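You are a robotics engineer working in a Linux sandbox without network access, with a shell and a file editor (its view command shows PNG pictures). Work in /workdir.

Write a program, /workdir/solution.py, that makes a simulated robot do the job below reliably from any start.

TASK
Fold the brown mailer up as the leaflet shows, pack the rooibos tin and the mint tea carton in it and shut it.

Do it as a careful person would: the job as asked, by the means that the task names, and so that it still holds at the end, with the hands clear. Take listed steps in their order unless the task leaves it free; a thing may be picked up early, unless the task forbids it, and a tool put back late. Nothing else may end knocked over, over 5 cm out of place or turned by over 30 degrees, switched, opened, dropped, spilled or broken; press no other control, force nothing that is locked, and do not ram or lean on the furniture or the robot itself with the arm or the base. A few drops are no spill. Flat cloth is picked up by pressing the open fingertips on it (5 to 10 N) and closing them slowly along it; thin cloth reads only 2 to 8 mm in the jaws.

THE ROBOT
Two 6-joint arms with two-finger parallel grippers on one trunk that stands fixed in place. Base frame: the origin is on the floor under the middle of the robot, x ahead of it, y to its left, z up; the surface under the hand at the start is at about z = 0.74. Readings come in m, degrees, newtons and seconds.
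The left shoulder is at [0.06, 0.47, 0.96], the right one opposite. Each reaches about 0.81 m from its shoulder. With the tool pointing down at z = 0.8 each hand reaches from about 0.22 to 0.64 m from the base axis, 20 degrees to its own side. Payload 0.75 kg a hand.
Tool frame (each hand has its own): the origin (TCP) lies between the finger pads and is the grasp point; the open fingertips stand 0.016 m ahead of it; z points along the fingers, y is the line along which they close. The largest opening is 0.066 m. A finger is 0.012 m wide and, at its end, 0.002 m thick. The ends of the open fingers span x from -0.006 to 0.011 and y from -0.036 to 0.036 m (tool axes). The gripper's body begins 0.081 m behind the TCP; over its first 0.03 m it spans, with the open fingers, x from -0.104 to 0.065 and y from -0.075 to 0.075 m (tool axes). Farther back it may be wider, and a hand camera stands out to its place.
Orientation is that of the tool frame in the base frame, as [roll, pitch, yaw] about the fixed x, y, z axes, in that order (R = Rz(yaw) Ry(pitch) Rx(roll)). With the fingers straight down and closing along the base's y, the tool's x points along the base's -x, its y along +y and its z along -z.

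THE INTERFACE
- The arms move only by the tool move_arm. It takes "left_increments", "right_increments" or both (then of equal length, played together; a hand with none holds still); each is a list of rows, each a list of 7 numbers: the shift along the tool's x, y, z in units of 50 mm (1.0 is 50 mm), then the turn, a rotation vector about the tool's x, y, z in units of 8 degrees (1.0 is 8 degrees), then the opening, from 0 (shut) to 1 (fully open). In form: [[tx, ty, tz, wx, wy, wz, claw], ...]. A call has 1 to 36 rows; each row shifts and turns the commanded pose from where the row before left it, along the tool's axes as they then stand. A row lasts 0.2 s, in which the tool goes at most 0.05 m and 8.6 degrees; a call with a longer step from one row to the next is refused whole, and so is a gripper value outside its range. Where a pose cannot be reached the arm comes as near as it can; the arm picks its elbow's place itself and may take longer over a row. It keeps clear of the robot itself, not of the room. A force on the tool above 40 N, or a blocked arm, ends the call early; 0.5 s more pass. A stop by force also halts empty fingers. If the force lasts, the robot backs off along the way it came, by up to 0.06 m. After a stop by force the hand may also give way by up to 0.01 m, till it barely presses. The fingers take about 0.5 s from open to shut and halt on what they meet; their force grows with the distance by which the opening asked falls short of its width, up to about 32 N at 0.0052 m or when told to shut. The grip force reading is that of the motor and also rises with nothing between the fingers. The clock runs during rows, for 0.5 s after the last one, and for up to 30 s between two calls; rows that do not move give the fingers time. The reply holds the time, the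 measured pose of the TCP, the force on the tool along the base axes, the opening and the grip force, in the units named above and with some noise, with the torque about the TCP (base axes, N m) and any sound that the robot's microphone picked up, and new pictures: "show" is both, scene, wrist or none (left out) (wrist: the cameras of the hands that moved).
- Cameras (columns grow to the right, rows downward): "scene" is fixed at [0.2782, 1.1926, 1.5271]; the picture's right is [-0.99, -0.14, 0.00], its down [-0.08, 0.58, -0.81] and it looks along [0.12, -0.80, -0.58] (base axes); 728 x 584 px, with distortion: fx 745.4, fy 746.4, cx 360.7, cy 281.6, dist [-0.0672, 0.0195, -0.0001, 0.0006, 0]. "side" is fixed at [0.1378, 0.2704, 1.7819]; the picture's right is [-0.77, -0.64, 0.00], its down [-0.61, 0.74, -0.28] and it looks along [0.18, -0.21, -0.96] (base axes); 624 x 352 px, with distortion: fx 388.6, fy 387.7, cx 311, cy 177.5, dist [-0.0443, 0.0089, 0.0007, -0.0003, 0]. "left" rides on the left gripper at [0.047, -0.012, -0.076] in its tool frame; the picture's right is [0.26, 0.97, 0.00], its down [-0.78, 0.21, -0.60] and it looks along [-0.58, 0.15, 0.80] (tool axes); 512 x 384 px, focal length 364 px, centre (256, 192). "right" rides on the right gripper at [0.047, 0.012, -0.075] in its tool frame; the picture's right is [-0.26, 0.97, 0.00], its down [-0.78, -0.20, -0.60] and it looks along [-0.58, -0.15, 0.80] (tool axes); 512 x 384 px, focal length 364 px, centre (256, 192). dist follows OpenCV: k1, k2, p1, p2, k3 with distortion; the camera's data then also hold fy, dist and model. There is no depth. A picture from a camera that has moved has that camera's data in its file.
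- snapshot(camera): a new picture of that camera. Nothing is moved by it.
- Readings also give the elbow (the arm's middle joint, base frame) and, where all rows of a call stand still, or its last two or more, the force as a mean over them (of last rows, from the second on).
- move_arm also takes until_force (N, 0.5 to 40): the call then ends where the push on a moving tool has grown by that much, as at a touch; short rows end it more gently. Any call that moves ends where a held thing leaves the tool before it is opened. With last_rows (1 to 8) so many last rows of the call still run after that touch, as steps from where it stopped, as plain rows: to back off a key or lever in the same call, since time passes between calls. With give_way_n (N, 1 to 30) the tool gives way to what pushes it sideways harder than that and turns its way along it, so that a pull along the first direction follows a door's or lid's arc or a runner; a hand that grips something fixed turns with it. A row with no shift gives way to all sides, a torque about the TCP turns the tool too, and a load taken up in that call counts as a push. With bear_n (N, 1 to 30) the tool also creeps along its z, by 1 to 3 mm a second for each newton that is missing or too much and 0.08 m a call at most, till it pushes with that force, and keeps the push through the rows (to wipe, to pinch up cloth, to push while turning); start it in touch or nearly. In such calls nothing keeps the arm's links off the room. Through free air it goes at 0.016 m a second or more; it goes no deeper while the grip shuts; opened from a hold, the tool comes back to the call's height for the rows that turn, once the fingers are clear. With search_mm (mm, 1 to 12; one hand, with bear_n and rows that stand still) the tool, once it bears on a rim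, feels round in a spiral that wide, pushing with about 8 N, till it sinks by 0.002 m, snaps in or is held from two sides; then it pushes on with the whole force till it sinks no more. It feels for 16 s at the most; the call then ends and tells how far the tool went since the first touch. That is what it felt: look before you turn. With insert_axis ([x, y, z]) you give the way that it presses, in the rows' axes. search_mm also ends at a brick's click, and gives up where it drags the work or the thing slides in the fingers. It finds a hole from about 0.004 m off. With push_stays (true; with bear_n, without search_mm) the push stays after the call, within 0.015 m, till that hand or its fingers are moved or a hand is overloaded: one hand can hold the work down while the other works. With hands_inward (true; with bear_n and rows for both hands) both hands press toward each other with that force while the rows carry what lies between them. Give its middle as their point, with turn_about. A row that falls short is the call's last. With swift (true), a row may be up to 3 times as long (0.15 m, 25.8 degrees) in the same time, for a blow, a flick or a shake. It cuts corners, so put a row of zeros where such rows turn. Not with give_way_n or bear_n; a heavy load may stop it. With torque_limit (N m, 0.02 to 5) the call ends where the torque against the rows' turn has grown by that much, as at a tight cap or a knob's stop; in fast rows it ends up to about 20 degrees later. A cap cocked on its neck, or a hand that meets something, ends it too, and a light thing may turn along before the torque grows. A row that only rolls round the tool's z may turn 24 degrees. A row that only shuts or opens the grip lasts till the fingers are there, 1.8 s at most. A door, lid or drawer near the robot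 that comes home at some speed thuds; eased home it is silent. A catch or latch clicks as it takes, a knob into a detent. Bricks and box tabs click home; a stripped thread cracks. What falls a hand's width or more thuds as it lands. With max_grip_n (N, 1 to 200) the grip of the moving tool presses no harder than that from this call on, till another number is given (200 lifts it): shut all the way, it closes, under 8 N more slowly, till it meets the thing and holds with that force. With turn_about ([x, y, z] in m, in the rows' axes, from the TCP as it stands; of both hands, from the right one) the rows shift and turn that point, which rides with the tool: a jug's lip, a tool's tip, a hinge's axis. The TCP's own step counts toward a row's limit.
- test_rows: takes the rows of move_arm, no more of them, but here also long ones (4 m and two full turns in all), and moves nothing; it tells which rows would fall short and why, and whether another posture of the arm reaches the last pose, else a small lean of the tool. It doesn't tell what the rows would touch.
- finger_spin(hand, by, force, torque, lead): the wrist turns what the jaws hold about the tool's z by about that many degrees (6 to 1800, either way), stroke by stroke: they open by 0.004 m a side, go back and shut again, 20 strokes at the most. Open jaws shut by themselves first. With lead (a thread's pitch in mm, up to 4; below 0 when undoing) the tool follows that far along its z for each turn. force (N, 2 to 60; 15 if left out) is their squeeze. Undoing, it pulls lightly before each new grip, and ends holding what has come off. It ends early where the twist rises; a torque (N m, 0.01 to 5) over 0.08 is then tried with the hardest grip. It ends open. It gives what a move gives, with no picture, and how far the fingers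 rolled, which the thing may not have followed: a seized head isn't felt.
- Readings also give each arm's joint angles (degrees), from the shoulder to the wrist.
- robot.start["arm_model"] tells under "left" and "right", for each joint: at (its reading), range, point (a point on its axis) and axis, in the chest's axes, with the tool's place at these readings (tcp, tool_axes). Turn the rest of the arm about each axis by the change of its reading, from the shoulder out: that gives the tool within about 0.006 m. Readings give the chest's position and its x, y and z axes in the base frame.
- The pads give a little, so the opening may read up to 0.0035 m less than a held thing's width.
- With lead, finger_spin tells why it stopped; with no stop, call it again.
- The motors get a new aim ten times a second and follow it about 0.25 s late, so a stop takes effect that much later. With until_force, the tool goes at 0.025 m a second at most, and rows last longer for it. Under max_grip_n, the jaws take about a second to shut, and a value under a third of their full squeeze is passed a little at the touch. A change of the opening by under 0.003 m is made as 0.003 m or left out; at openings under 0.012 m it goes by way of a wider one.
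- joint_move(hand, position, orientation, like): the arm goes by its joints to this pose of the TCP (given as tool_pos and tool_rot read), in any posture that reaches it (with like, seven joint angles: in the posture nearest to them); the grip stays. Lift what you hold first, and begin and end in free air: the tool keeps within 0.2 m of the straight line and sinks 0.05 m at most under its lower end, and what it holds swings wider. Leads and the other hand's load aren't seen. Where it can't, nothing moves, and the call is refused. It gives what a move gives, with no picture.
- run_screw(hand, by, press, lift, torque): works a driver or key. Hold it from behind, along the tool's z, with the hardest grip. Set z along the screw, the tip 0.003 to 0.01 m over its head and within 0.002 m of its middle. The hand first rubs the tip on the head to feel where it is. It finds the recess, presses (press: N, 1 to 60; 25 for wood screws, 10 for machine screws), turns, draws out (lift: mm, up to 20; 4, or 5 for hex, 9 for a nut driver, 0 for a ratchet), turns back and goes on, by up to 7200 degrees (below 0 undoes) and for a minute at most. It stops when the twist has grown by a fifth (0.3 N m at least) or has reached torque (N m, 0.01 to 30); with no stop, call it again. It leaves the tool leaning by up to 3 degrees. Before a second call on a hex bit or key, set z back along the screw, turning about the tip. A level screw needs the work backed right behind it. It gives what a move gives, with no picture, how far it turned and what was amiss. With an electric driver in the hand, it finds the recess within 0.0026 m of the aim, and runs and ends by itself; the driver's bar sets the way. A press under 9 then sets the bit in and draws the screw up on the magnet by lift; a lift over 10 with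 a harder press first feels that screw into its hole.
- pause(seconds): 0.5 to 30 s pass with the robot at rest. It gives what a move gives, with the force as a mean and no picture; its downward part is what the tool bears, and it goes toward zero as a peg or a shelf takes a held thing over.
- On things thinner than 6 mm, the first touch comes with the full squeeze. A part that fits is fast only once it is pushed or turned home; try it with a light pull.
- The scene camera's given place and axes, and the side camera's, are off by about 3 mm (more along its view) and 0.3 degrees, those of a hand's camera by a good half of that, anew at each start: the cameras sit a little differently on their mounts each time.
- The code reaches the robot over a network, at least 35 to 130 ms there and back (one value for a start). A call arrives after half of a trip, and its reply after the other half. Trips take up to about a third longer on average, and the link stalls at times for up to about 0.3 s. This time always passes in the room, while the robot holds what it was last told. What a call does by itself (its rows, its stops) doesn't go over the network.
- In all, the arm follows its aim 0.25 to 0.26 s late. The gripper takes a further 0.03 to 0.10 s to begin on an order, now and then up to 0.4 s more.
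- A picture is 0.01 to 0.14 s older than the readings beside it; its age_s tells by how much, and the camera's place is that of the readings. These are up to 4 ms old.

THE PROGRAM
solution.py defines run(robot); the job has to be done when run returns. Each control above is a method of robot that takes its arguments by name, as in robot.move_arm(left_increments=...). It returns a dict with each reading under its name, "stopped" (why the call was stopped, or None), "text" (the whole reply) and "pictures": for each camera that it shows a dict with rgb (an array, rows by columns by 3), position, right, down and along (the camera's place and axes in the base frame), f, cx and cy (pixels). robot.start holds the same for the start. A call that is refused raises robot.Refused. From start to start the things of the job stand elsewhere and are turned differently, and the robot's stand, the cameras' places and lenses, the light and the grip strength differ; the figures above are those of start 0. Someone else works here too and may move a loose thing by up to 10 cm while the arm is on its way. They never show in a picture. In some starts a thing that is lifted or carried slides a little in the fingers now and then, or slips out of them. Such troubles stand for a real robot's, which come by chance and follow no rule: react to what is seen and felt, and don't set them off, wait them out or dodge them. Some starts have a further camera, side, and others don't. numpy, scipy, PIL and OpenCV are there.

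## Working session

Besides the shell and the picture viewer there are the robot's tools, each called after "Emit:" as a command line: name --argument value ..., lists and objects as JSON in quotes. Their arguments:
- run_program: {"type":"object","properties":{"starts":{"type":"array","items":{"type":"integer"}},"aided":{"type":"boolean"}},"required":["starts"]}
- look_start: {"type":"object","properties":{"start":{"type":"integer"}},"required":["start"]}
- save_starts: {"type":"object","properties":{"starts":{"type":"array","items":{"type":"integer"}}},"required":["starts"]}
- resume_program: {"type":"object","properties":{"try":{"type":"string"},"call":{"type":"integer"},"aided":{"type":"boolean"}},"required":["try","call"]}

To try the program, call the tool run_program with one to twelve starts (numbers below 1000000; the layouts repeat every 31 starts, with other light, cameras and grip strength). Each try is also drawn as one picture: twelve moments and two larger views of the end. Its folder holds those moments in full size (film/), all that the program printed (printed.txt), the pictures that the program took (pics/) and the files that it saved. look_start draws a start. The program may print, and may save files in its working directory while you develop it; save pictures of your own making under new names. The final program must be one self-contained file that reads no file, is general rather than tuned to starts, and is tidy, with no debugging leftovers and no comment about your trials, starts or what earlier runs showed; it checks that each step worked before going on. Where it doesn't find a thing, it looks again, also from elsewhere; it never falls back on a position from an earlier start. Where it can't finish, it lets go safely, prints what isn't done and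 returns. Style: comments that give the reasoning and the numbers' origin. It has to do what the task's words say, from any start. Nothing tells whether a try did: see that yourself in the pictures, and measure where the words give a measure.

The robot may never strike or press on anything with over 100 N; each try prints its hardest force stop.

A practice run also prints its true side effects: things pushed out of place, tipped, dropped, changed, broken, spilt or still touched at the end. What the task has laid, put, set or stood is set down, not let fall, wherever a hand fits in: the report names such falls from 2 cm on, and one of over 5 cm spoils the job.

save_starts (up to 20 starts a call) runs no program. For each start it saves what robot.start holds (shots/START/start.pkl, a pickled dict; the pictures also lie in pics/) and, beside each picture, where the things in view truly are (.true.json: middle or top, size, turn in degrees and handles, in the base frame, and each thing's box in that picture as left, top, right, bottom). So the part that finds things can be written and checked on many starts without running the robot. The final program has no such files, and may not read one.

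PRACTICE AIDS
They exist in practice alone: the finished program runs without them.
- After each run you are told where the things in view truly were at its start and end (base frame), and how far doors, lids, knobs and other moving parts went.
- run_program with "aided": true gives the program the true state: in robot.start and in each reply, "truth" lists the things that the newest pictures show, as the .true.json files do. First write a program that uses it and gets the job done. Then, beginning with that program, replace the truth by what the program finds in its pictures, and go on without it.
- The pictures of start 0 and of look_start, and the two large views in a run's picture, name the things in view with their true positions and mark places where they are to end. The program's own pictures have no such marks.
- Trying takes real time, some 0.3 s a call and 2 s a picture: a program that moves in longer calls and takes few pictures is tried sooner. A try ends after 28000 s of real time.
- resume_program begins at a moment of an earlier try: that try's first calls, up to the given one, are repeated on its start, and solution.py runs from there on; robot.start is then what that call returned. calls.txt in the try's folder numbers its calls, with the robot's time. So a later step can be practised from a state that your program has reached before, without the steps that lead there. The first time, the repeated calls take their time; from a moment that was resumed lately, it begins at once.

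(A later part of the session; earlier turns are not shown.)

View /workdir/tmp/m.png

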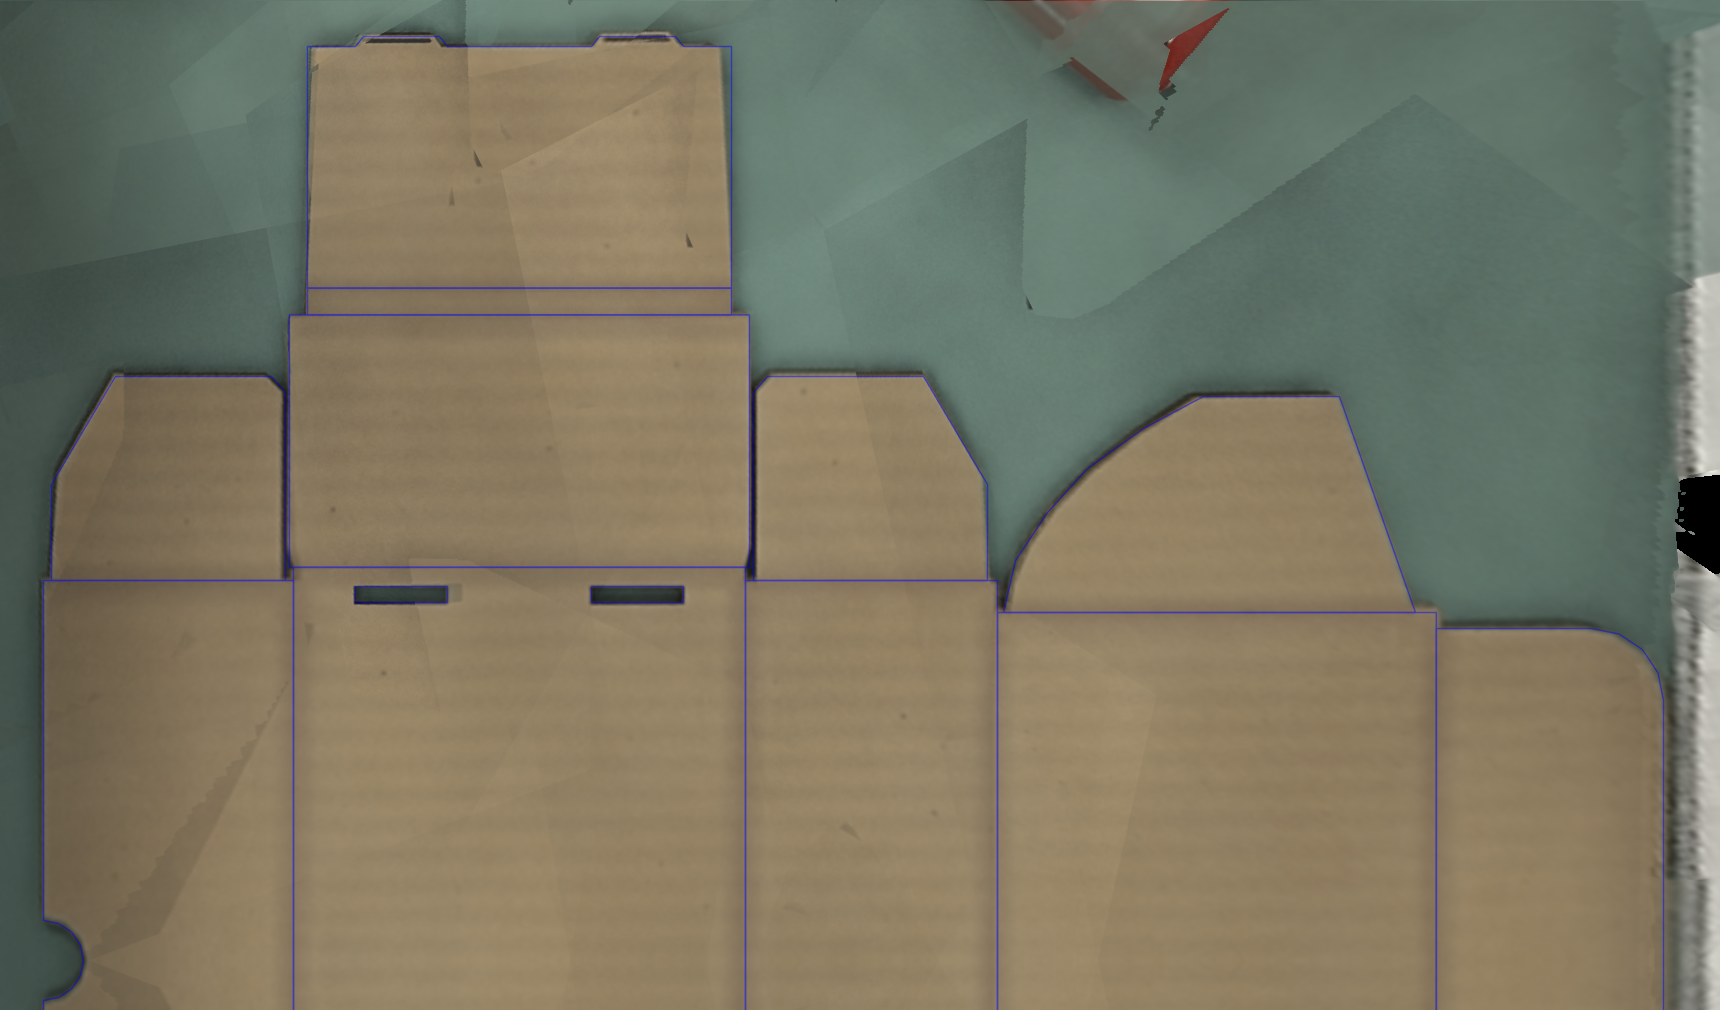

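```bash
cd /workdir && ls -la . dev tools tmp runs | head -120
```

```text
.:
total 52
drwxr-xr-x  9 agent agent 4096 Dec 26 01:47 .
drwxr-xr-x 22 root  root  4096 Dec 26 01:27 ..
drwxr-xr-x  2 agent agent 4096 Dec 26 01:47 dev
drwxr-xr-x  2 agent agent 4096 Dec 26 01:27 pics
drwxr-xr-x 11 agent agent 4096 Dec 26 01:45 runs
drwxr-xr-x 33 agent agent 4096 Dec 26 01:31 shots
-rw-r--r--  1 agent agent 9946 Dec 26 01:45 solution.py
drwxr-xr-x  3 agent agent 4096 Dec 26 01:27 start0
drwxr-xr-x  2 agent agent 4096 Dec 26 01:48 tmp
drwxr-xr-x  2 agent agent 4096 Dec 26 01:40 tools

dev:
total 44
drwxr-xr-x 2 agent agent 4096 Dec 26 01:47 .
drwxr-xr-x 9 agent agent 4096 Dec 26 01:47 ..
-rw-r--r-- 1 agent agent 4029 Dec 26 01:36 base.py
-rw-r--r-- 1 agent agent 1505 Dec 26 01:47 card.py
-rw-r--r-- 1 agent agent 3238 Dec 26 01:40 ctl.py
-rw-r--r-- 1 agent agent 1145 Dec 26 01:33 e1.py
-rw-r--r-- 1 agent agent  711 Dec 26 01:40 e2.py
-rw-r--r-- 1 agent agent 1204 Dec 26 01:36 e3.py
-rw-r--r-- 1 agent agent 1575 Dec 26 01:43 e4.py
-rw-r--r-- 1 agent agent 1336 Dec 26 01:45 e5.py
-rw-r--r-- 1 agent agent 1320 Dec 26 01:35 kin.py

runs:
total 44
drwxr-xr-x 11 agent agent 4096 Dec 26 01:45 .
drwxr-xr-x  9 agent agent 4096 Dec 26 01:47 ..
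drwxr-xr-x  4 agent agent 4096 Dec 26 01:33 003_start23
drwxr-xr-x  4 agent agent 4096 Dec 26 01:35 004_start5
drwxr-xr-x  4 agent agent 4096 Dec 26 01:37 005_start23
drwxr-xr-x  4 agent agent 4096 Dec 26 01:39 006_start5
drwxr-xr-x  4 agent agent 4096 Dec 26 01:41 007_start5
drwxr-xr-x  4 agent agent 4096 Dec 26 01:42 008_start5
drwxr-xr-x  4 agent agent 4096 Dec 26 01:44 009_start18
drwxr-xr-x  4 agent agent 4096 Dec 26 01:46 010_start21
drwxr-xr-x  4 agent agent 4096 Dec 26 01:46 010_start23

tmp:
total 29264
drwxr-xr-x 2 agent agent     4096 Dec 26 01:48 .
drwxr-xr-x 9 agent agent     4096 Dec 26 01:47 ..
-rw-r--r-- 1 agent agent  1513898 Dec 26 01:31 a.png
-rw-r--r-- 1 agent agent  1726144 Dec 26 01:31 b.png
-rw-r--r-- 1 agent agent 24047754 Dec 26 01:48 fit23.pkl
-rw-r--r-- 1 agent agent     4458 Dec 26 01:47 flat.py
-rw-r--r-- 1 agent agent  1349396 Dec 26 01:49 m.png
-rw-r--r-- 1 agent agent  1295740 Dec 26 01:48 mosaic.png
-rw-r--r-- 1 agent agent     1694 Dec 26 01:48 t.py

tools:
total 24
drwxr-xr-x 2 agent agent 4096 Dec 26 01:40 .
drwxr-xr-x 9 agent agent 4096 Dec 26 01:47 ..
-rw-r--r-- 1 agent agent 1074 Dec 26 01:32 geo.py
-rw-r--r-- 1 agent agent   32 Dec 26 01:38 last.sh
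-rw-r--r-- 1 agent agent  658 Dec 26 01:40 mk.py
-rw-r--r-- 1 agent agent  883 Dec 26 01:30 mont.py
```

```bash
cd /workdir && for f in dev/base.py dev/kin.py dev/ctl.py dev/card.py tools/mk.py tools/geo.py tools/mont.py; do echo "=== $f"; cat $f; done
```

```text
=== dev/base.py
import numpy as np, cv2, pickle, time
from scipy.spatial.transform import Rotation as Rot, Slerp
np.set_printoptions(precision=4, suppress=True, linewidth=200)
SIDES=('left','right')
def pose(p,R):
    T=np.eye(4); T[:3,:3]=R; T[:3,3]=p; return T
def unit(v):
    v=np.asarray(v,float); return v/np.linalg.norm(v)
def frame(z,x=None,y=None):
    z=unit(z)
    if x is not None:
        x=unit(np.asarray(x,float)-z*np.dot(x,z)); y=np.cross(z,x)
    else:
        y=unit(np.asarray(y,float)-z*np.dot(y,z)); x=np.cross(y,z)
    return np.array([x,y,z]).T
def rv(axis,deg): return Rot.from_rotvec(unit(axis)*np.radians(deg)).as_matrix()
DOWN=frame([0,0,-1],x=[-1,0,0])
def read_pose(r,s): return pose(r[s+'_tool_pos'],Rot.from_euler('xyz',r[s+'_tool_rot'],degrees=True).as_matrix())
def between(A,B,t):
    w=Rot.from_matrix(A[:3,:3].T@B[:3,:3]).as_rotvec()
    return pose(A[:3,3]*(1-t)+B[:3,3]*t,A[:3,:3]@Rot.from_rotvec(w*t).as_matrix())
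def gap(A,B):
    return np.linalg.norm(A[:3,3]-B[:3,3]),np.degrees(Rot.from_matrix(A[:3,:3].T@B[:3,:3]).magnitude())
def row(A,B,g):
    D=np.linalg.inv(A)@B
    return [*(D[:3,3]/0.05),*(np.degrees(Rot.from_matrix(D[:3,:3]).as_rotvec())/8),float(g)]
class Bot:
    def __init__(s,robot):
        s.robot=robot; s.r=robot.start; s.n=0; s.log=[]
        s.cmd={h:read_pose(s.r,h) for h in SIDES}
        s.grip={h:min(1,round(s.r[h+'_gripper_width']/0.066,2)) for h in SIDES}
    def meas(s,h): return read_pose(s.r,h)
    def path(s,h,targets,g=None,v=0.04,w=7.5):
        out=[];A=s.cmd[h]; g=s.grip[h] if g is None else g
        for B in targets:
            d,a=gap(A,B); n=max(1,int(np.ceil(max(d/v,a/w))))
            out+=[(between(A,B,(k+1)/n),g) for k in range(n)]; A=B
        return out
    def play(s,left=None,right=None,tag='',**kw):
        P={h:list(p) for h,p in (('left',left),('right',right)) if p}
        n=max(map(len,P.values()))
        for h in P: P[h]+=[P[h][-1]]*(n-len(P[h]))
        for i in range(0,n,36):
            args=dict(kw)
            if i+36<n: args.pop('show',None)
            for h in P:
                rows=[]
                for B,g in P[h][i:i+36]:
                    rows.append(row(s.cmd[h],B,g)); s.cmd[h]=B; s.grip[h]=g
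                args[h+'_increments']=rows
            s.r=s.robot.move_arm(**args); s.n+=1
            s.report(P,tag)
            if s.r['stopped']:
                for h in P: s.cmd[h]=s.meas(h)
                break
        return s.r
    def report(s,P,tag=''):
        for h in P:
            M=s.meas(h); C=s.cmd[h]
            print(f"#{s.n} {tag} {h[0]} t={s.r['clock']:.1f} pos",(M[:3,3]*1e3).round(1),'err',((M[:3,3]-C[:3,3])*1e3).round(1),np.degrees(Rot.from_matrix(M[:3,:3]@C[:3,:3].T).as_rotvec()).round(1),'F',s.r[h+'_contact_force'],'w',s.r[h+'_gripper_width'],s.r['stopped'] or '')
        s.log.append(dict(tag=tag,r=s.r,cmd=dict(s.cmd)))
    def go(s,h,T,g=None,v=0.04,w=7.5,**kw):
        return s.play(**{h:s.path(h,T if isinstance(T,list) else [T],g,v,w)},**kw)
    def snap(s,cam,tag=''):
        r=s.robot.snapshot(camera=cam); s.n+=1; s.log.append(dict(tag=tag,r=r,cmd=dict(s.cmd))); return r
    def save(s): pickle.dump(s.log,open('log.pkl','wb'))
def short(n): return ''.join(w[0] for w in n.replace('brown mailer ','').split())
def angles(r):
    T={t['name']:t for t in r.get('truth',[])}
    m=T.get('brown mailer')
    return (f"box {m['centre']} {m['yaw']} tilt {m['tilt']} " if m else '')+' '.join(f"{short(k)}={t['now']:.0f}" for k,t in sorted(T.items()) if 'now' in t and abs(t['now'])>0.6)
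def box_truth(r):
    m=[t for t in r['truth'] if t['name']=='brown mailer'][0]
    return pose([*m['centre'][:2],0.74],rv([0,0,1],m['yaw']+90))
def at(p,R,tip): return pose(np.asarray(p,float)-R@np.asarray(tip,float),R)
import sys, traceback
def run(robot):
    old=sys.stdout; sys.stdout=open('out.txt','w')
    b=Bot(robot)
    try: job(b)
    except Exception: traceback.print_exc(file=sys.stdout); traceback.print_exc(file=old)
    finally: b.save(); sys.stdout.close(); sys.stdout=old
=== dev/kin.py
class Chain:
    J=[0,1,3,4,5,6]
    def __init__(s,m,chest=(0,0,0.96)):
        s.at=np.radians(np.array(m['at'])[s.J]); s.lim=np.radians(np.array(m['range'])[s.J])
        s.pt=np.array(m['point'])[s.J]+chest; s.ax=np.array([unit(m['axis'][j]) for j in s.J])
        U,_,V=np.linalg.svd(np.array(m['tool_axes']).T)
        s.T0=pose(np.array(m['tcp'])+chest,U@V)
        s.K=np.array([[[0,-a[2],a[1]],[a[2],0,-a[0]],[-a[1],a[0],0]] for a in s.ax]); s.K2=s.K@s.K
    def fk(s,q,full=False):
        T=np.eye(4); P=[];A=[]
        for i in range(6):
            P.append(T[:3,:3]@s.pt[i]+T[:3,3]); A.append(T[:3,:3]@s.ax[i])
            d=q[i]-s.at[i]; R=np.eye(3)+np.sin(d)*s.K[i]+(1-np.cos(d))*s.K2[i]
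            T=T@pose(s.pt[i]-R@s.pt[i],R)
        T=T@s.T0
        if not full: return T
        P=np.array(P);A=np.array(A)
        return T,np.vstack([np.cross(A,T[:3,3]-P).T,A.T]),P
    def ik(s,T,q,n=30):
        q=np.array(q,float)
        for _ in range(n):
            C,J,_=s.fk(q,True)
            e=np.r_[T[:3,3]-C[:3,3],cv2.Rodrigues(T[:3,:3]@C[:3,:3].T)[0].ravel()]
            if np.abs(e).max()<1e-6: break
            d=J.T@np.linalg.solve(J@J.T+1e-6*np.eye(6),e)
            q+=d*min(1,0.4/np.abs(d).max())
        return q
def read_q(r,h): return np.radians(np.array(r[h+'_joint angles'])[Chain.J])
=== dev/ctl.py
LEAD=np.radians([[0.2,0.7,0.55,0.15,0.25,0.1],[-0.2,-1.5,-0.55,-0.3,-0.4,-0.2]])
class Bot2(Bot):
    def __init__(s,robot):
        super().__init__(robot)
        s.chain={h:Chain(robot.start['arm_model'][h]) for h in SIDES} if 'arm_model' in robot.start else {h:Chain(ARM[h]) for h in SIDES}
        s.des=dict(s.cmd); s.qd={h:s.q(h) for h in SIDES}; s.lead={h:np.zeros(6) for h in SIDES}; s.dir={h:np.zeros(6) for h in SIDES}
        if STATE: s.__dict__.update(pickle.loads(STATE))
    def q(s,h): return s.chain[h].ik(s.meas(h),read_q(s.r,h))
    def plan(s,h,targets,g=None,v=0.03,w=6):
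        out=[];A=s.des[h]; g=s.grip[h] if g is None else g
        for B in (targets if isinstance(targets,list) else [targets]):
            d,a=gap(A,B); n=max(1,int(np.ceil(max(d/v,a/w))))
            out+=[(between(A,B,(k+1)/n),g) for k in range(n)]; A=B
        return out
    def follow(s,left=None,right=None,**kw):
        P={}
        for h,pl in (('left',left),('right',right)):
            if not pl: continue
            c=s.chain[h]; P[h]=[]; A=s.cmd[h]
            for T,g in pl:
                q=c.ik(T,s.qd[h]); d=q-s.qd[h]
                for j in range(6):
                    if abs(d[j])>2e-4 and np.sign(d[j])!=s.dir[h][j]:
                        s.dir[h][j]=np.sign(d[j]); s.lead[h][j]=LEAD[0 if d[j]>0 else 1,j]
                s.qd[h]=q; s.des[h]=T; B=c.fk(q+s.lead[h])
                dd,a=gap(A,B); n=int(np.ceil(max(dd/0.049,a/7.9,1)))
                P[h]+=[(between(A,B,(k+1)/n),g) for k in range(n)]; A=B
        r=s.play(**P,**kw)
        if r['stopped']:
            for h in P: s.des[h]=s.meas(h); s.qd[h]=s.q(h); s.lead[h][:]=0; s.dir[h][:]=0
        return r
    def report(s,P,tag=''):
        for h in P:
            M=s.meas(h); C=s.des[h]
            print(f"#{s.n} {tag} {h[0]} t={s.r['clock']:.0f}",(M[:3,3]*1e3).round(1),'err',((M[:3,3]-C[:3,3])*1e3).round(1),np.degrees(Rot.from_matrix(M[:3,:3]@C[:3,:3].T).as_rotvec()).round(1),'F',s.r[h+'_contact_force'],'w',s.r[h+'_gripper_width'],(s.r['stopped'] or '')[:90])
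        s.log.append(dict(tag=tag,r=s.r,n=s.n,cmd=dict(s.cmd),des=dict(s.des),state=pickle.dumps({k:v for k,v in s.__dict__.items() if k not in ('robot','log','r','chain')})))
    def to(s,h,T,g=None,v=0.03,w=6,**kw): return s.follow(**{h:s.plan(h,T,g,v,w)},**kw)
    def settle(s,hands,tol=0.001,n=3,**kw):
        for _ in range(n):
            P={}
            for h in hands:
                d,a=gap(s.meas(h),s.des[h])
                if d<tol and a<0.7: continue
                e=s.qd[h]-s.q(h)
                for j in range(6):
                    if abs(e[j])<np.radians(0.05): continue
                    if np.sign(e[j])==s.dir[h][j]: s.lead[h][j]+=e[j]
                    else: s.dir[h][j]=np.sign(e[j]); s.lead[h][j]=LEAD[0 if e[j]>0 else 1,j]
                P[h]=[(s.des[h],s.grip[h])]*2
            if not P: break
            s.follow(**P,tag='settle',**kw)
    def shift(s,h,d,**kw):
        T=s.des[h].copy(); T[:3,3]+=d; return s.to(h,T,**kw)
    def touch(s,h,step=0.002,n=15):
        for k in range(n):
            z=s.meas(h)[2,3]; s.shift(h,[0,0,-step],tag='touch')
            if z-s.meas(h)[2,3]<0.3*step and s.r[h+'_contact_force'][2]>7: return
Bot=Bot2
=== dev/card.py
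THICK=0.0028
def _arc(cx,cy,r,a0,a1,n=5): return [(cx+r*np.cos(a),cy+r*np.sin(a)) for a in np.radians(np.linspace(a0,a1,n))]
def _sym(half): return half+[(x,-y) for x,y in half[::-1]]
def make_panels():
    P={}
    P['base']=(None,None,None,_sym([(-56.5,98.3),(56.5,98.3)]))
    P['front']=('base',(-56.5,0),(0,1),_sym(_arc(-119,0,10,0,90)+[(-119,95),(-56.5,95)]))
    P['back']=('base',(56.5,0),(0,-1),_sym([(56.5,95),(119.5,95)]))
    P['lid']=('back',(119.5,0),(0,-1),_sym([(119.5,87),(229.2,87)]))
    P['tuck']=('lid',(229.2,0),(0,-1),_sym([(229.2,83)]+_arc(268,65,18,90,0)))
    for n,s in (('L',1),('R',-1)):
        m=lambda pts:[(x,s*y) for x,y in pts]
        ear=[(58.5,95),(58.5,142),(62,146),(101,146),(117,119),(117,95)]
        P['fear'+n]=('front',(0,95*s),(s,0),m([(-x,y) for x,y in ear]))
        P['bear'+n]=('back',(0,95*s),(s,0),m(ear))
        P['wing'+n]=('lid',(0,87*s),(s,0),m([(121,87),(124,100),(132,112),(142,123),(156,133),(171,141),(205,141),(224,87)]))
        P['outer'+n]=('base',(0,98.3*s),(s,0),m([(-57.5,98.3),(-57.5,161.4),(57.5,161.4),(57.5,98.3)]))
        P['top'+n]=('outer'+n,(0,161.4*s),(s,0),m([(-53,161.4),(-53,168.1),(53,168.1),(53,161.4)]))
        P['inner'+n]=('top'+n,(0,168.1*s),(s,0),m([(-53,168.1),(-53,228.5),(-41,228.5),(-39,231),(-20,231),(-18,228.5),(18,228.5),(20,231),(39,231),(41,228.5),(53,228.5),(53,168.1)]))
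    return P
PANELS=make_panels()
SLOTS=[[(x*18,s*89.5),(x*41,s*89.5),(x*41,s*93.5),(x*18,s*93.5)] for x in (1,-1) for s in (1,-1)]
=== tools/mk.py
# usage: mk.py script [try call]  -> solution.py (dev build, optional embedded state for resume)
import sys,pickle,glob
import numpy as np
src=''.join(open(f'/workdir/dev/{f}.py').read()+'\n' for f in ('base','kin','ctl'))
st=None; arm=None
if len(sys.argv)>2:
    R=glob.glob(f'/workdir/runs/{sys.argv[2]}*')[0]
    L=pickle.load(open(R+'/log.pkl','rb')); st=[l for l in L if l.get('n')==int(sys.argv[3])][-1]['state']
    arm=pickle.load(open(f"/workdir/shots/{int(R.split('start')[1].split('_')[0])%31}/start.pkl",'rb'))['arm_model']
open('/workdir/solution.py','w').write(src+f'STATE={st!r}\nARM={arm!r}\n'+open(f'/workdir/dev/{sys.argv[1]}.py').read())
=== tools/geo.py
import json,glob,pickle,numpy as np,cv2
def truth(i):
    T={}
    for f in glob.glob(f'/workdir/shots/{i}/pics/*.true.json'):
        for t in json.load(open(f))['things']: T[t['name']]=t
    return T
def start(i): return pickle.load(open(f'/workdir/shots/{i}/start.pkl','rb'))
def project(c,P):
    P=np.asarray(P,float); Q=(P-np.array(c['position']))@np.array([c['right'],c['down'],c['along']]).T
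    x=Q[...,0]/Q[...,2]; y=Q[...,1]/Q[...,2]
    if 'dist' in c:
        k1,k2,p1,p2,k3=c['dist']; r=np.minimum(x*x+y*y,2); g=1+k1*r+k2*r*r+k3*r**3
        x,y=x*g+2*p1*x*y+p2*(r+2*x*x),y*g+p1*(r+2*y*y)+2*p2*x*y
    u=np.stack([x*c['f']+c['cx'],y*c.get('fy',c['f'])+c['cy']],-1)
    u[Q[...,2]<=0]=-1e4
    return u
def rect(c,x0,x1,y0,y1,res,z=0.743,pose=(0,0,0)):
    X,Y=np.meshgrid(np.arange(x1,x0,-res),np.arange(y1,y0,-res),indexing='ij')
    a=pose[2]
    P=np.stack([pose[0]+X*np.cos(a)-Y*np.sin(a),pose[1]+X*np.sin(a)+Y*np.cos(a),X*0+z],-1)
    u=project(c,P).astype(np.float32)-0.5
    return cv2.remap(c['rgb'][...,::-1].copy(),u[...,0],u[...,1],cv2.INTER_CUBIC)
=== tools/mont.py
import sys, cv2, numpy as np
def mont(files, cols, out, w=None, labels=None):
    ims=[cv2.imread(f) if isinstance(f,str) else f for f in files]
    if w is None: w=ims[0].shape[1]
    h=max(int(i.shape[0]*w/i.shape[1]) for i in ims if i is not None)
    T=[]
    for k,i in enumerate(ims):
        t=np.zeros((h,w,3),np.uint8)
        if i is not None:
            r=cv2.resize(i,(w,int(i.shape[0]*w/i.shape[1])),interpolation=cv2.INTER_AREA if w<i.shape[1] else cv2.INTER_CUBIC); t[:r.shape[0]]=r
        if labels: cv2.putText(t,str(labels[k]),(5,18),0,0.55,(0,255,255),2)
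        T.append(t)
    while len(T)%cols: T.append(np.zeros((h,w,3),np.uint8))
    cv2.imwrite(out,np.vstack([np.hstack(T[i:i+cols]) for i in range(0,len(T),cols)]))
if __name__=='__main__':
    mont(sys.argv[4:],int(sys.argv[2]),sys.argv[1],int(sys.argv[3]),[f.split('/')[-1][:-4] for f in sys.argv[4:]])
```

```bash
cd /workdir && cat tmp/flat.py; for f in dev/e4.py dev/e5.py; do echo "== $f"; cat $f; done; cat shots/0/pics/*scene*.true.json | python3 -c "
import json,sys
d=json.load(sys.stdin)
for t in d['things']: print(t)
"; ls shots/0/pics
```

```text
import sys; sys.path.insert(0,'/workdir/tools')
for f in ('base','kin','card'): exec(open(f'/workdir/dev/{f}.py').read())
from geo import project,rect,truth,start; from mont import mont
from scipy.optimize import minimize
from scipy.ndimage import map_coordinates
RES=0.5; X0,Y0=-200,-330
def raster():
    im=np.zeros((1120,1320),np.uint8)
    f=lambda p:np.round(((np.array(p)[:,::-1]-[Y0,X0])/RES)*16).astype(np.int32)
    for k,v in PANELS.items(): cv2.fillPoly(im,[f(v[3])],255,8,4)
    for s in SLOTS: cv2.fillPoly(im,[f(s)],0,8,4)
    return im
MASK=raster()
def samples():
    S=[]
    for poly in [v[3] for v in PANELS.values()]+SLOTS:
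        p=np.array(poly,float)
        for a,c in zip(p,np.roll(p,-1,0)):
            L=np.linalg.norm(c-a)
            if L<1: continue
            t=(c-a)/L; n=np.array([t[1],-t[0]]); k=max(1,int(L/3))
            for u in (np.arange(k)+.5)/k:
                q=a+u*(c-a); ins=lambda d:MASK[int(round((q+d*n-[X0,Y0])[0]/RES)),int(round((q+d*n-[X0,Y0])[1]/RES))]>0
                if ins(0.9)!=ins(-0.9): S.append((*q,*t,*(n if ins(-0.9) else -n)))
    return np.array(S)
SAM=samples()
def cam_pose(c): return pose(c['position'],np.array([c['right'],c['down'],c['along']]).T)
def with_pose(c,T): return {**c,'position':T[:3,3],'right':T[:3,0],'down':T[:3,1],'along':T[:3,2]}
def perturb(T,x): return T@pose(x[:3],Rot.from_rotvec(x[3:6]).as_matrix())
def fitflat(c,B,T0=None,coarse=True):
    rgb=cv2.GaussianBlur(c['rgb'].astype(np.float32),(0,0),0.8)+3; R,G,Bl=rgb[...,0],rgb[...,1],rgb[...,2]
    card=((R/G>1.10)&(G/Bl>1.15)&(R/G<1.5)).astype(np.float32); green=((G/R>1.05)&(G>30)).astype(np.float32)
    T0=cam_pose(c) if T0 is None else T0; U,_,V=np.linalg.svd(T0[:3,:3]); T0[:3,:3]=U@V
    H,W=R.shape
    w=lambda p2:np.c_[p2/1e3,np.full(len(p2),THICK)]@B[:3,:3].T+B[:3,3]
    x=np.zeros(6); sig=np.array([.008]*3+[.06]*3)
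    if coarse:
        vv,uu=np.mgrid[0:H:5,0:W:5]; lab=(card-green)[vv,uu]; ok=lab!=0; lab=lab[ok]
        ray=np.c_[(uu[ok]+.5-c['cx'])/c['f'],(vv[ok]+.5-c['cy'])/c['f'],np.ones(ok.sum())]
        for blur in (24,10,4):
            M=cv2.GaussianBlur(MASK.astype(np.float32)/127.5-1,(0,0),blur)
            def cost(y):
                T=np.linalg.inv(B)@perturb(T0,y*sig); d=ray@T[:3,:3].T; t=(THICK-T[2,3])/np.minimum(d[:,2],-1e-3); p=(T[:2,3]+d[:,:2]*t[:,None])*1e3
                return -(lab*map_coordinates(M,((p-[X0,Y0])/RES).T,order=1,cval=-1)).sum()/8+0.5*y@y
            x=minimize(cost,x/sig,method='BFGS',options=dict(eps=1e-3,maxiter=30)).x*sig
    LR=np.log(R); P=w(SAM[:,:2]); Pn=w(SAM[:,:2]+SAM[:,4:6]*.5); Pt=w(SAM[:,:2]+SAM[:,2:4]*.5)
    for rng,s in ((12,4),(8,2),(5,1.2),(4,0.8),(4,.8)):
        pr=lambda x,P:project(with_pose(c,perturb(T0,x)),P)-0.5
        u=pr(x,P); t=pr(x,Pt)-u; t/=np.linalg.norm(t,axis=1)[:,None]+1e-9; n=np.c_[t[:,1],-t[:,0]]; n*=np.sign(((pr(x,Pn)-u)*n).sum(1))[:,None]
        d=np.arange(-rng,rng+.1,.5); q=u[:,None]+d[None,:,None]*n[:,None]; sm=lambda I,q:map_coordinates(I,[q[...,1],q[...,0]],order=1,cval=np.nan)
        g=(sm(R,q-.75*n[:,None])-sm(R,q+.75*n[:,None]))/sm(R,q-2*n[:,None])*sm(card,q-3*n[:,None]); g=np.nan_to_num(g)
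        k=(g*np.exp(-.5*(d/rng)**2)).argmax(1); i=np.arange(len(k)); ok=(g[i,k]>0.08)&(k>0)&(k<len(d)-1); k=np.clip(k,1,len(d)-2)
        a,b_,c_=g[i,k-1],g[i,k],g[i,k+1]; m=d[k]+.5*np.clip(.5*(a-c_)/(a-2*b_+c_-1e-9),-1,1)
        J=np.stack([((pr(x+np.eye(6)[j]*1e-5,P)-u)*n).sum(1)/1e-5 for j in range(6)],1)[ok]; mm=m[ok]; dx=np.zeros(6)
        for it in range(8):
            e=mm-J@dx; wt=1/(1+(e/s)**2)**2/1.0; A=J.T@(J*wt[:,None])+np.diag(1/sig**2); dx=np.linalg.solve(A,J.T@(wt*mm)-x/sig**2)
        x=x+dx
    mmpp=0.5/np.abs(((pr(x,Pn)-pr(x,P))*n).sum(1)[ok]+1e-9)
    return perturb(T0,x),x,np.linalg.inv(A),(np.where(ok)[0],mm-J@dx,mmpp)
def boxpose(st):
    m=truth(st)['brown mailer']; return pose([*m['centre'][:2],0.74],rv([0,0,1],m['yaw']+90))
if __name__=='__main__':
    L=pickle.load(open('runs/010_start23/log.pkl','rb')); B=boxpose(23); out=[]
    acc=0;wsum=0
    for l in L:
        if l['tag']!='view': continue
        for h,c in l['r']['pictures'].items():
            T,x,C,res=fitflat(c,B); e=res[1]
            print(h[0],(x[:3]*1e3).round(1),np.degrees(x[3:]).round(1),len(e),(abs(e)<1.5).mean().round(2),np.median(abs(e)).round(2),(np.sqrt(np.diag(C))[:3]*1e3).round(1))
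            out.append((h,l['r'],T,C,res))
    pickle.dump(out,open('tmp/fit23.pkl','wb'))
== dev/e4.py
def job(b):
    B=box_truth(b.r)
    TIP=[0.0025,0,0.016]; LOW=np.array([0.0025,-0.034,0.016])
    R=B[:3,:3]@frame([0,np.cos(np.radians(45)),-np.sin(np.radians(45))],x=[-1,0,0])
    b.follow(left=b.plan('left',[B@at([0.04,0.05,0.012],rv([0,0,1],0)@DOWN,TIP)]),right=b.plan('right',[B@at([0.075,-0.156,0.014],B[:3,:3].T@R,LOW)]))
    b.touch('left'); b.shift('left',[0,0,-0.004])
    for k in range(12):
        b.shift('right',[0,0,-0.0015])
        if b.r['right_gripper_width']<0.0657: break
    b.shift('right',[0,0,0.001],show='wrist')
    B=box_truth(b.r)
    for k in range(12):
        y=b.meas('right')[1,3]
        b.shift('right',[0,0.002,0],v=0.005)
        if b.r['right_contact_force'][1]<-7 and b.meas('right')[1,3]-y<0.001: break
    b.snap('right')
    M=b.meas('right'); p=M[:3,3]+M[:3,:3]@LOW; Y=B[:3,1]; Z=B[:3,2]; L=0.05; H=p+L*Y; L-=0.003
    def arc(a,L=L): return at(H-Y*L*np.cos(np.radians(a))+Z*L*np.sin(np.radians(a)),R,LOW)
    for a in (15,30,45,60):
        b.to('right',[arc(a-10),arc(a-5),arc(a)],v=0.005,show='wrist'); print(a,angles(b.r))
    b.to('right',[arc(60,0.06),arc(30,0.065)],v=0.005,show='wrist'); print('free',angles(b.r))
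    b.to('right',[arc(8,0.06),arc(10,0.03)],v=0.008,show='wrist'); print('under',angles(b.r))
    for a in (60,90,110,130):
        b.to('right',[arc(k,0.04) for k in range(20,a+1,10)],v=0.008,show='both'); print(a,angles(b.r))
        b.to('right',[arc(k,0.04) for k in range(a,10,-10)],v=0.012,show='wrist'); print('free',angles(b.r))
    b.robot.pause(seconds=25); b.n+=1; print(angles(b.snap('right')))
== dev/e5.py
def mirror(T):
    M=np.diag([1,-1,1.]); return pose(M@T[:3,3],M@T[:3,:3]@M)
def tilt(az,deg,yaw):
    # fingers lean so that they point toward azimuth az
    return rv([np.sin(np.radians(az)),-np.cos(np.radians(az)),0],deg)@rv([0,0,1],yaw)@DOWN
def job(b):
    B=box_truth(b.r)
    park=pose([0.33,0.36,0.93],DOWN)
    b.follow(left=b.plan('left',park),right=b.plan('right',mirror(park)))
    V=[((-0.03,0.10,0.20),0,0,0),((0.0,0.08,0.26),180,20,0),((0.08,0.06,0.2),180,25,-30),((0.05,0.12,0.1),0,0,0),((-0.03,0.13,0.06),0,0,0),
       ((0.0,0.2,0.1),0,0,-90),((-0.06,0.16,0.08),0,0,-90),((0.05,0.18,0.06),-90,40,0),((0.0,0.22,0.06),-90,55,0),((0.13,0.17,0.06),-90,45,0),
       ((-0.07,0.15,0.06),-90,45,-20),((0.0,0.1,0.16),-90,30,-90),((0.0,0.02,0.16),90,25,-90),((0.02,0.0,0.14),90,20,0),((0.05,0.1,0.14),0,0,-135),
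       ((0.1,0.1,0.15),180,25,-135),((-0.03,0.05,0.12),0,0,60),((0.0,0.07,0.1),0,0,90),((0.0,0.1,0.15),0,20,-45),((-0.03,0.10,0.20),0,0,0)]
    for h in SIDES:
        for k,(p,az,deg,yaw) in enumerate(V):
            T=pose(p,tilt(az,deg,yaw))
            if h=='right': T=mirror(T)
            b.to(h,B@T,show='wrist',tag='view')
        for g in (0.7,0.4,0.15,0): b.follow(**{h:[(b.des[h],g)]*4},show='wrist',tag='jaw')
        b.to(h,park if h=='left' else mirror(park),g=1)
    b.snap('scene'); b.snap('side')
{'name': 'brown mailer', 'centre': [0.282, 0.124, 0.741], 'size': [0.196, 0.113, 0.003], 'yaw': -98.0, 'tilt': 0, 'foot_top_z': [0.74, 0.743], 'box': [403, 258, 488, 333]}
{'name': 'rooibos tin', 'centre': [0.331, 0.43, 0.749], 'size': [0.08, 0.05, 0.018], 'yaw': 171.0, 'tilt': 0, 'foot_top_z': [0.74, 0.758], 'box': [371, 390, 434, 432]}
{'name': 'brown mailer inside', 'top': [0.286, 0.123, 0.743], 'size': [0.152, 0.086], 'yaw': -98.0}
{'name': 'mint tea carton', 'centre': [0.333, -0.242, 0.749], 'size': [0.086, 0.046, 0.018], 'yaw': -3.0, 'tilt': 0, 'foot_top_z': [0.74, 0.758], 'box': [412, 178, 454, 199]}
{'name': 'brown mailer right back ear', 'centre': [0.351, -0.007, 0.741], 'handles': [[0.345, -0.026, 0.741]], 'moves': 'turns', 'axis': [-0.99, 0.14, 0.0], 'pivot': [0.357, 0.017, 0.741], 'now': 0.0, 'shut_open': [90.0, 0.0], 'box': [397, 240, 431, 258]}
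{'name': 'brown mailer right wall top', 'centre': [0.259, -0.04, 0.741], 'moves': 'turns', 'axis': [-0.99, 0.14, 0.0], 'pivot': [0.26, -0.036, 0.741], 'now': 0.0, 'shut_open': [90.0, 0.0], 'box': [436, 239, 492, 249]}
{'name': 'brown mailer right outer wall', 'centre': [0.264, -0.005, 0.741], 'moves': 'turns', 'axis': [-0.99, 0.14, 0.0], 'pivot': [0.269, 0.026, 0.741], 'now': -0.0, 'shut_open': [90.0, 0.0], 'box': [428, 240, 493, 267]}
{'name': 'brown mailer right inner wall', 'centre': [0.255, -0.074, 0.741], 'handles': [[0.251, -0.097, 0.741]], 'moves': 'turns', 'axis': [-0.99, 0.14, 0.0], 'pivot': [0.259, -0.043, 0.741], 'now': 0.0, 'shut_open': [90.0, 0.0], 'box': [437, 223, 494, 247]}
{'name': 'brown mailer right lid wing', 'centre': [0.44, -0.01, 0.741], 'handles': [[0.448, -0.034, 0.741]], 'moves': 'turns', 'axis': [-0.99, 0.14, 0.0], 'pivot': [0.441, 0.013, 0.741], 'now': 0.0, 'shut_open': [90.0, 0.0], 'box': [343, 234, 393, 255]}
{'name': 'brown mailer left inner wall', 'centre': [0.31, 0.321, 0.741], 'handles': [[0.313, 0.344, 0.741]], 'moves': 'turns', 'axis': [0.99, -0.14, 0.0], 'pivot': [0.306, 0.29, 0.741], 'now': 0.0, 'shut_open': [90.0, 0.0], 'box': [386, 347, 461, 385]}
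{'name': 'brown mailer left back ear', 'centre': [0.385, 0.23, 0.741], 'handles': [[0.384, 0.25, 0.741]], 'moves': 'turns', 'axis': [0.99, -0.14, 0.0], 'pivot': [0.383, 0.205, 0.741], 'now': 0.0, 'shut_open': [90.0, 0.0], 'box': [366, 312, 402, 338]}
{'name': 'brown mailer left lid wing', 'centre': [0.471, 0.208, 0.741], 'handles': [[0.485, 0.229, 0.741]], 'moves': 'turns', 'axis': [0.99, -0.14, 0.0], 'pivot': [0.466, 0.186, 0.741], 'now': 0.0, 'shut_open': [90.0, 0.0], 'box': [312, 300, 368, 325]}
{'name': 'brown mailer left wall top', 'centre': [0.305, 0.287, 0.741], 'moves': 'turns', 'axis': [0.99, -0.14, 0.0], 'pivot': [0.305, 0.283, 0.741], 'now': 0.0, 'shut_open': [90.0, 0.0], 'box': [395, 344, 461, 359]}
{'name': 'brown mailer back wall', 'centre': [0.37, 0.111, 0.741], 'moves': 'turns', 'axis': [-0.14, -0.99, 0.0], 'pivot': [0.338, 0.116, 0.741], 'now': -0.0, 'shut_open': [90.0, 0.0], 'box': [368, 253, 428, 320]}
{'name': 'brown mailer left outer wall', 'centre': [0.3, 0.252, 0.741], 'moves': 'turns', 'axis': [0.99, -0.14, 0.0], 'pivot': [0.296, 0.221, 0.741], 'now': -0.0, 'shut_open': [90.0, 0.0], 'box': [393, 320, 470, 358]}
{'name': 'brown mailer right front ear', 'centre': [0.18, 0.017, 0.741], 'handles': [[0.181, -0.003, 0.741]], 'moves': 'turns', 'axis': [-0.99, 0.14, 0.0], 'pivot': [0.181, 0.042, 0.741], 'now': -0.0, 'shut_open': [90.0, 0.0], 'box': [489, 253, 509, 271]}
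000_left.json
000_left.png
000_left.true.json
000_right.json
000_right.png
000_right.true.json
000_scene.json
000_scene.png
000_scene.true.json
000_side.json
000_side.png
000_side.true.json
```

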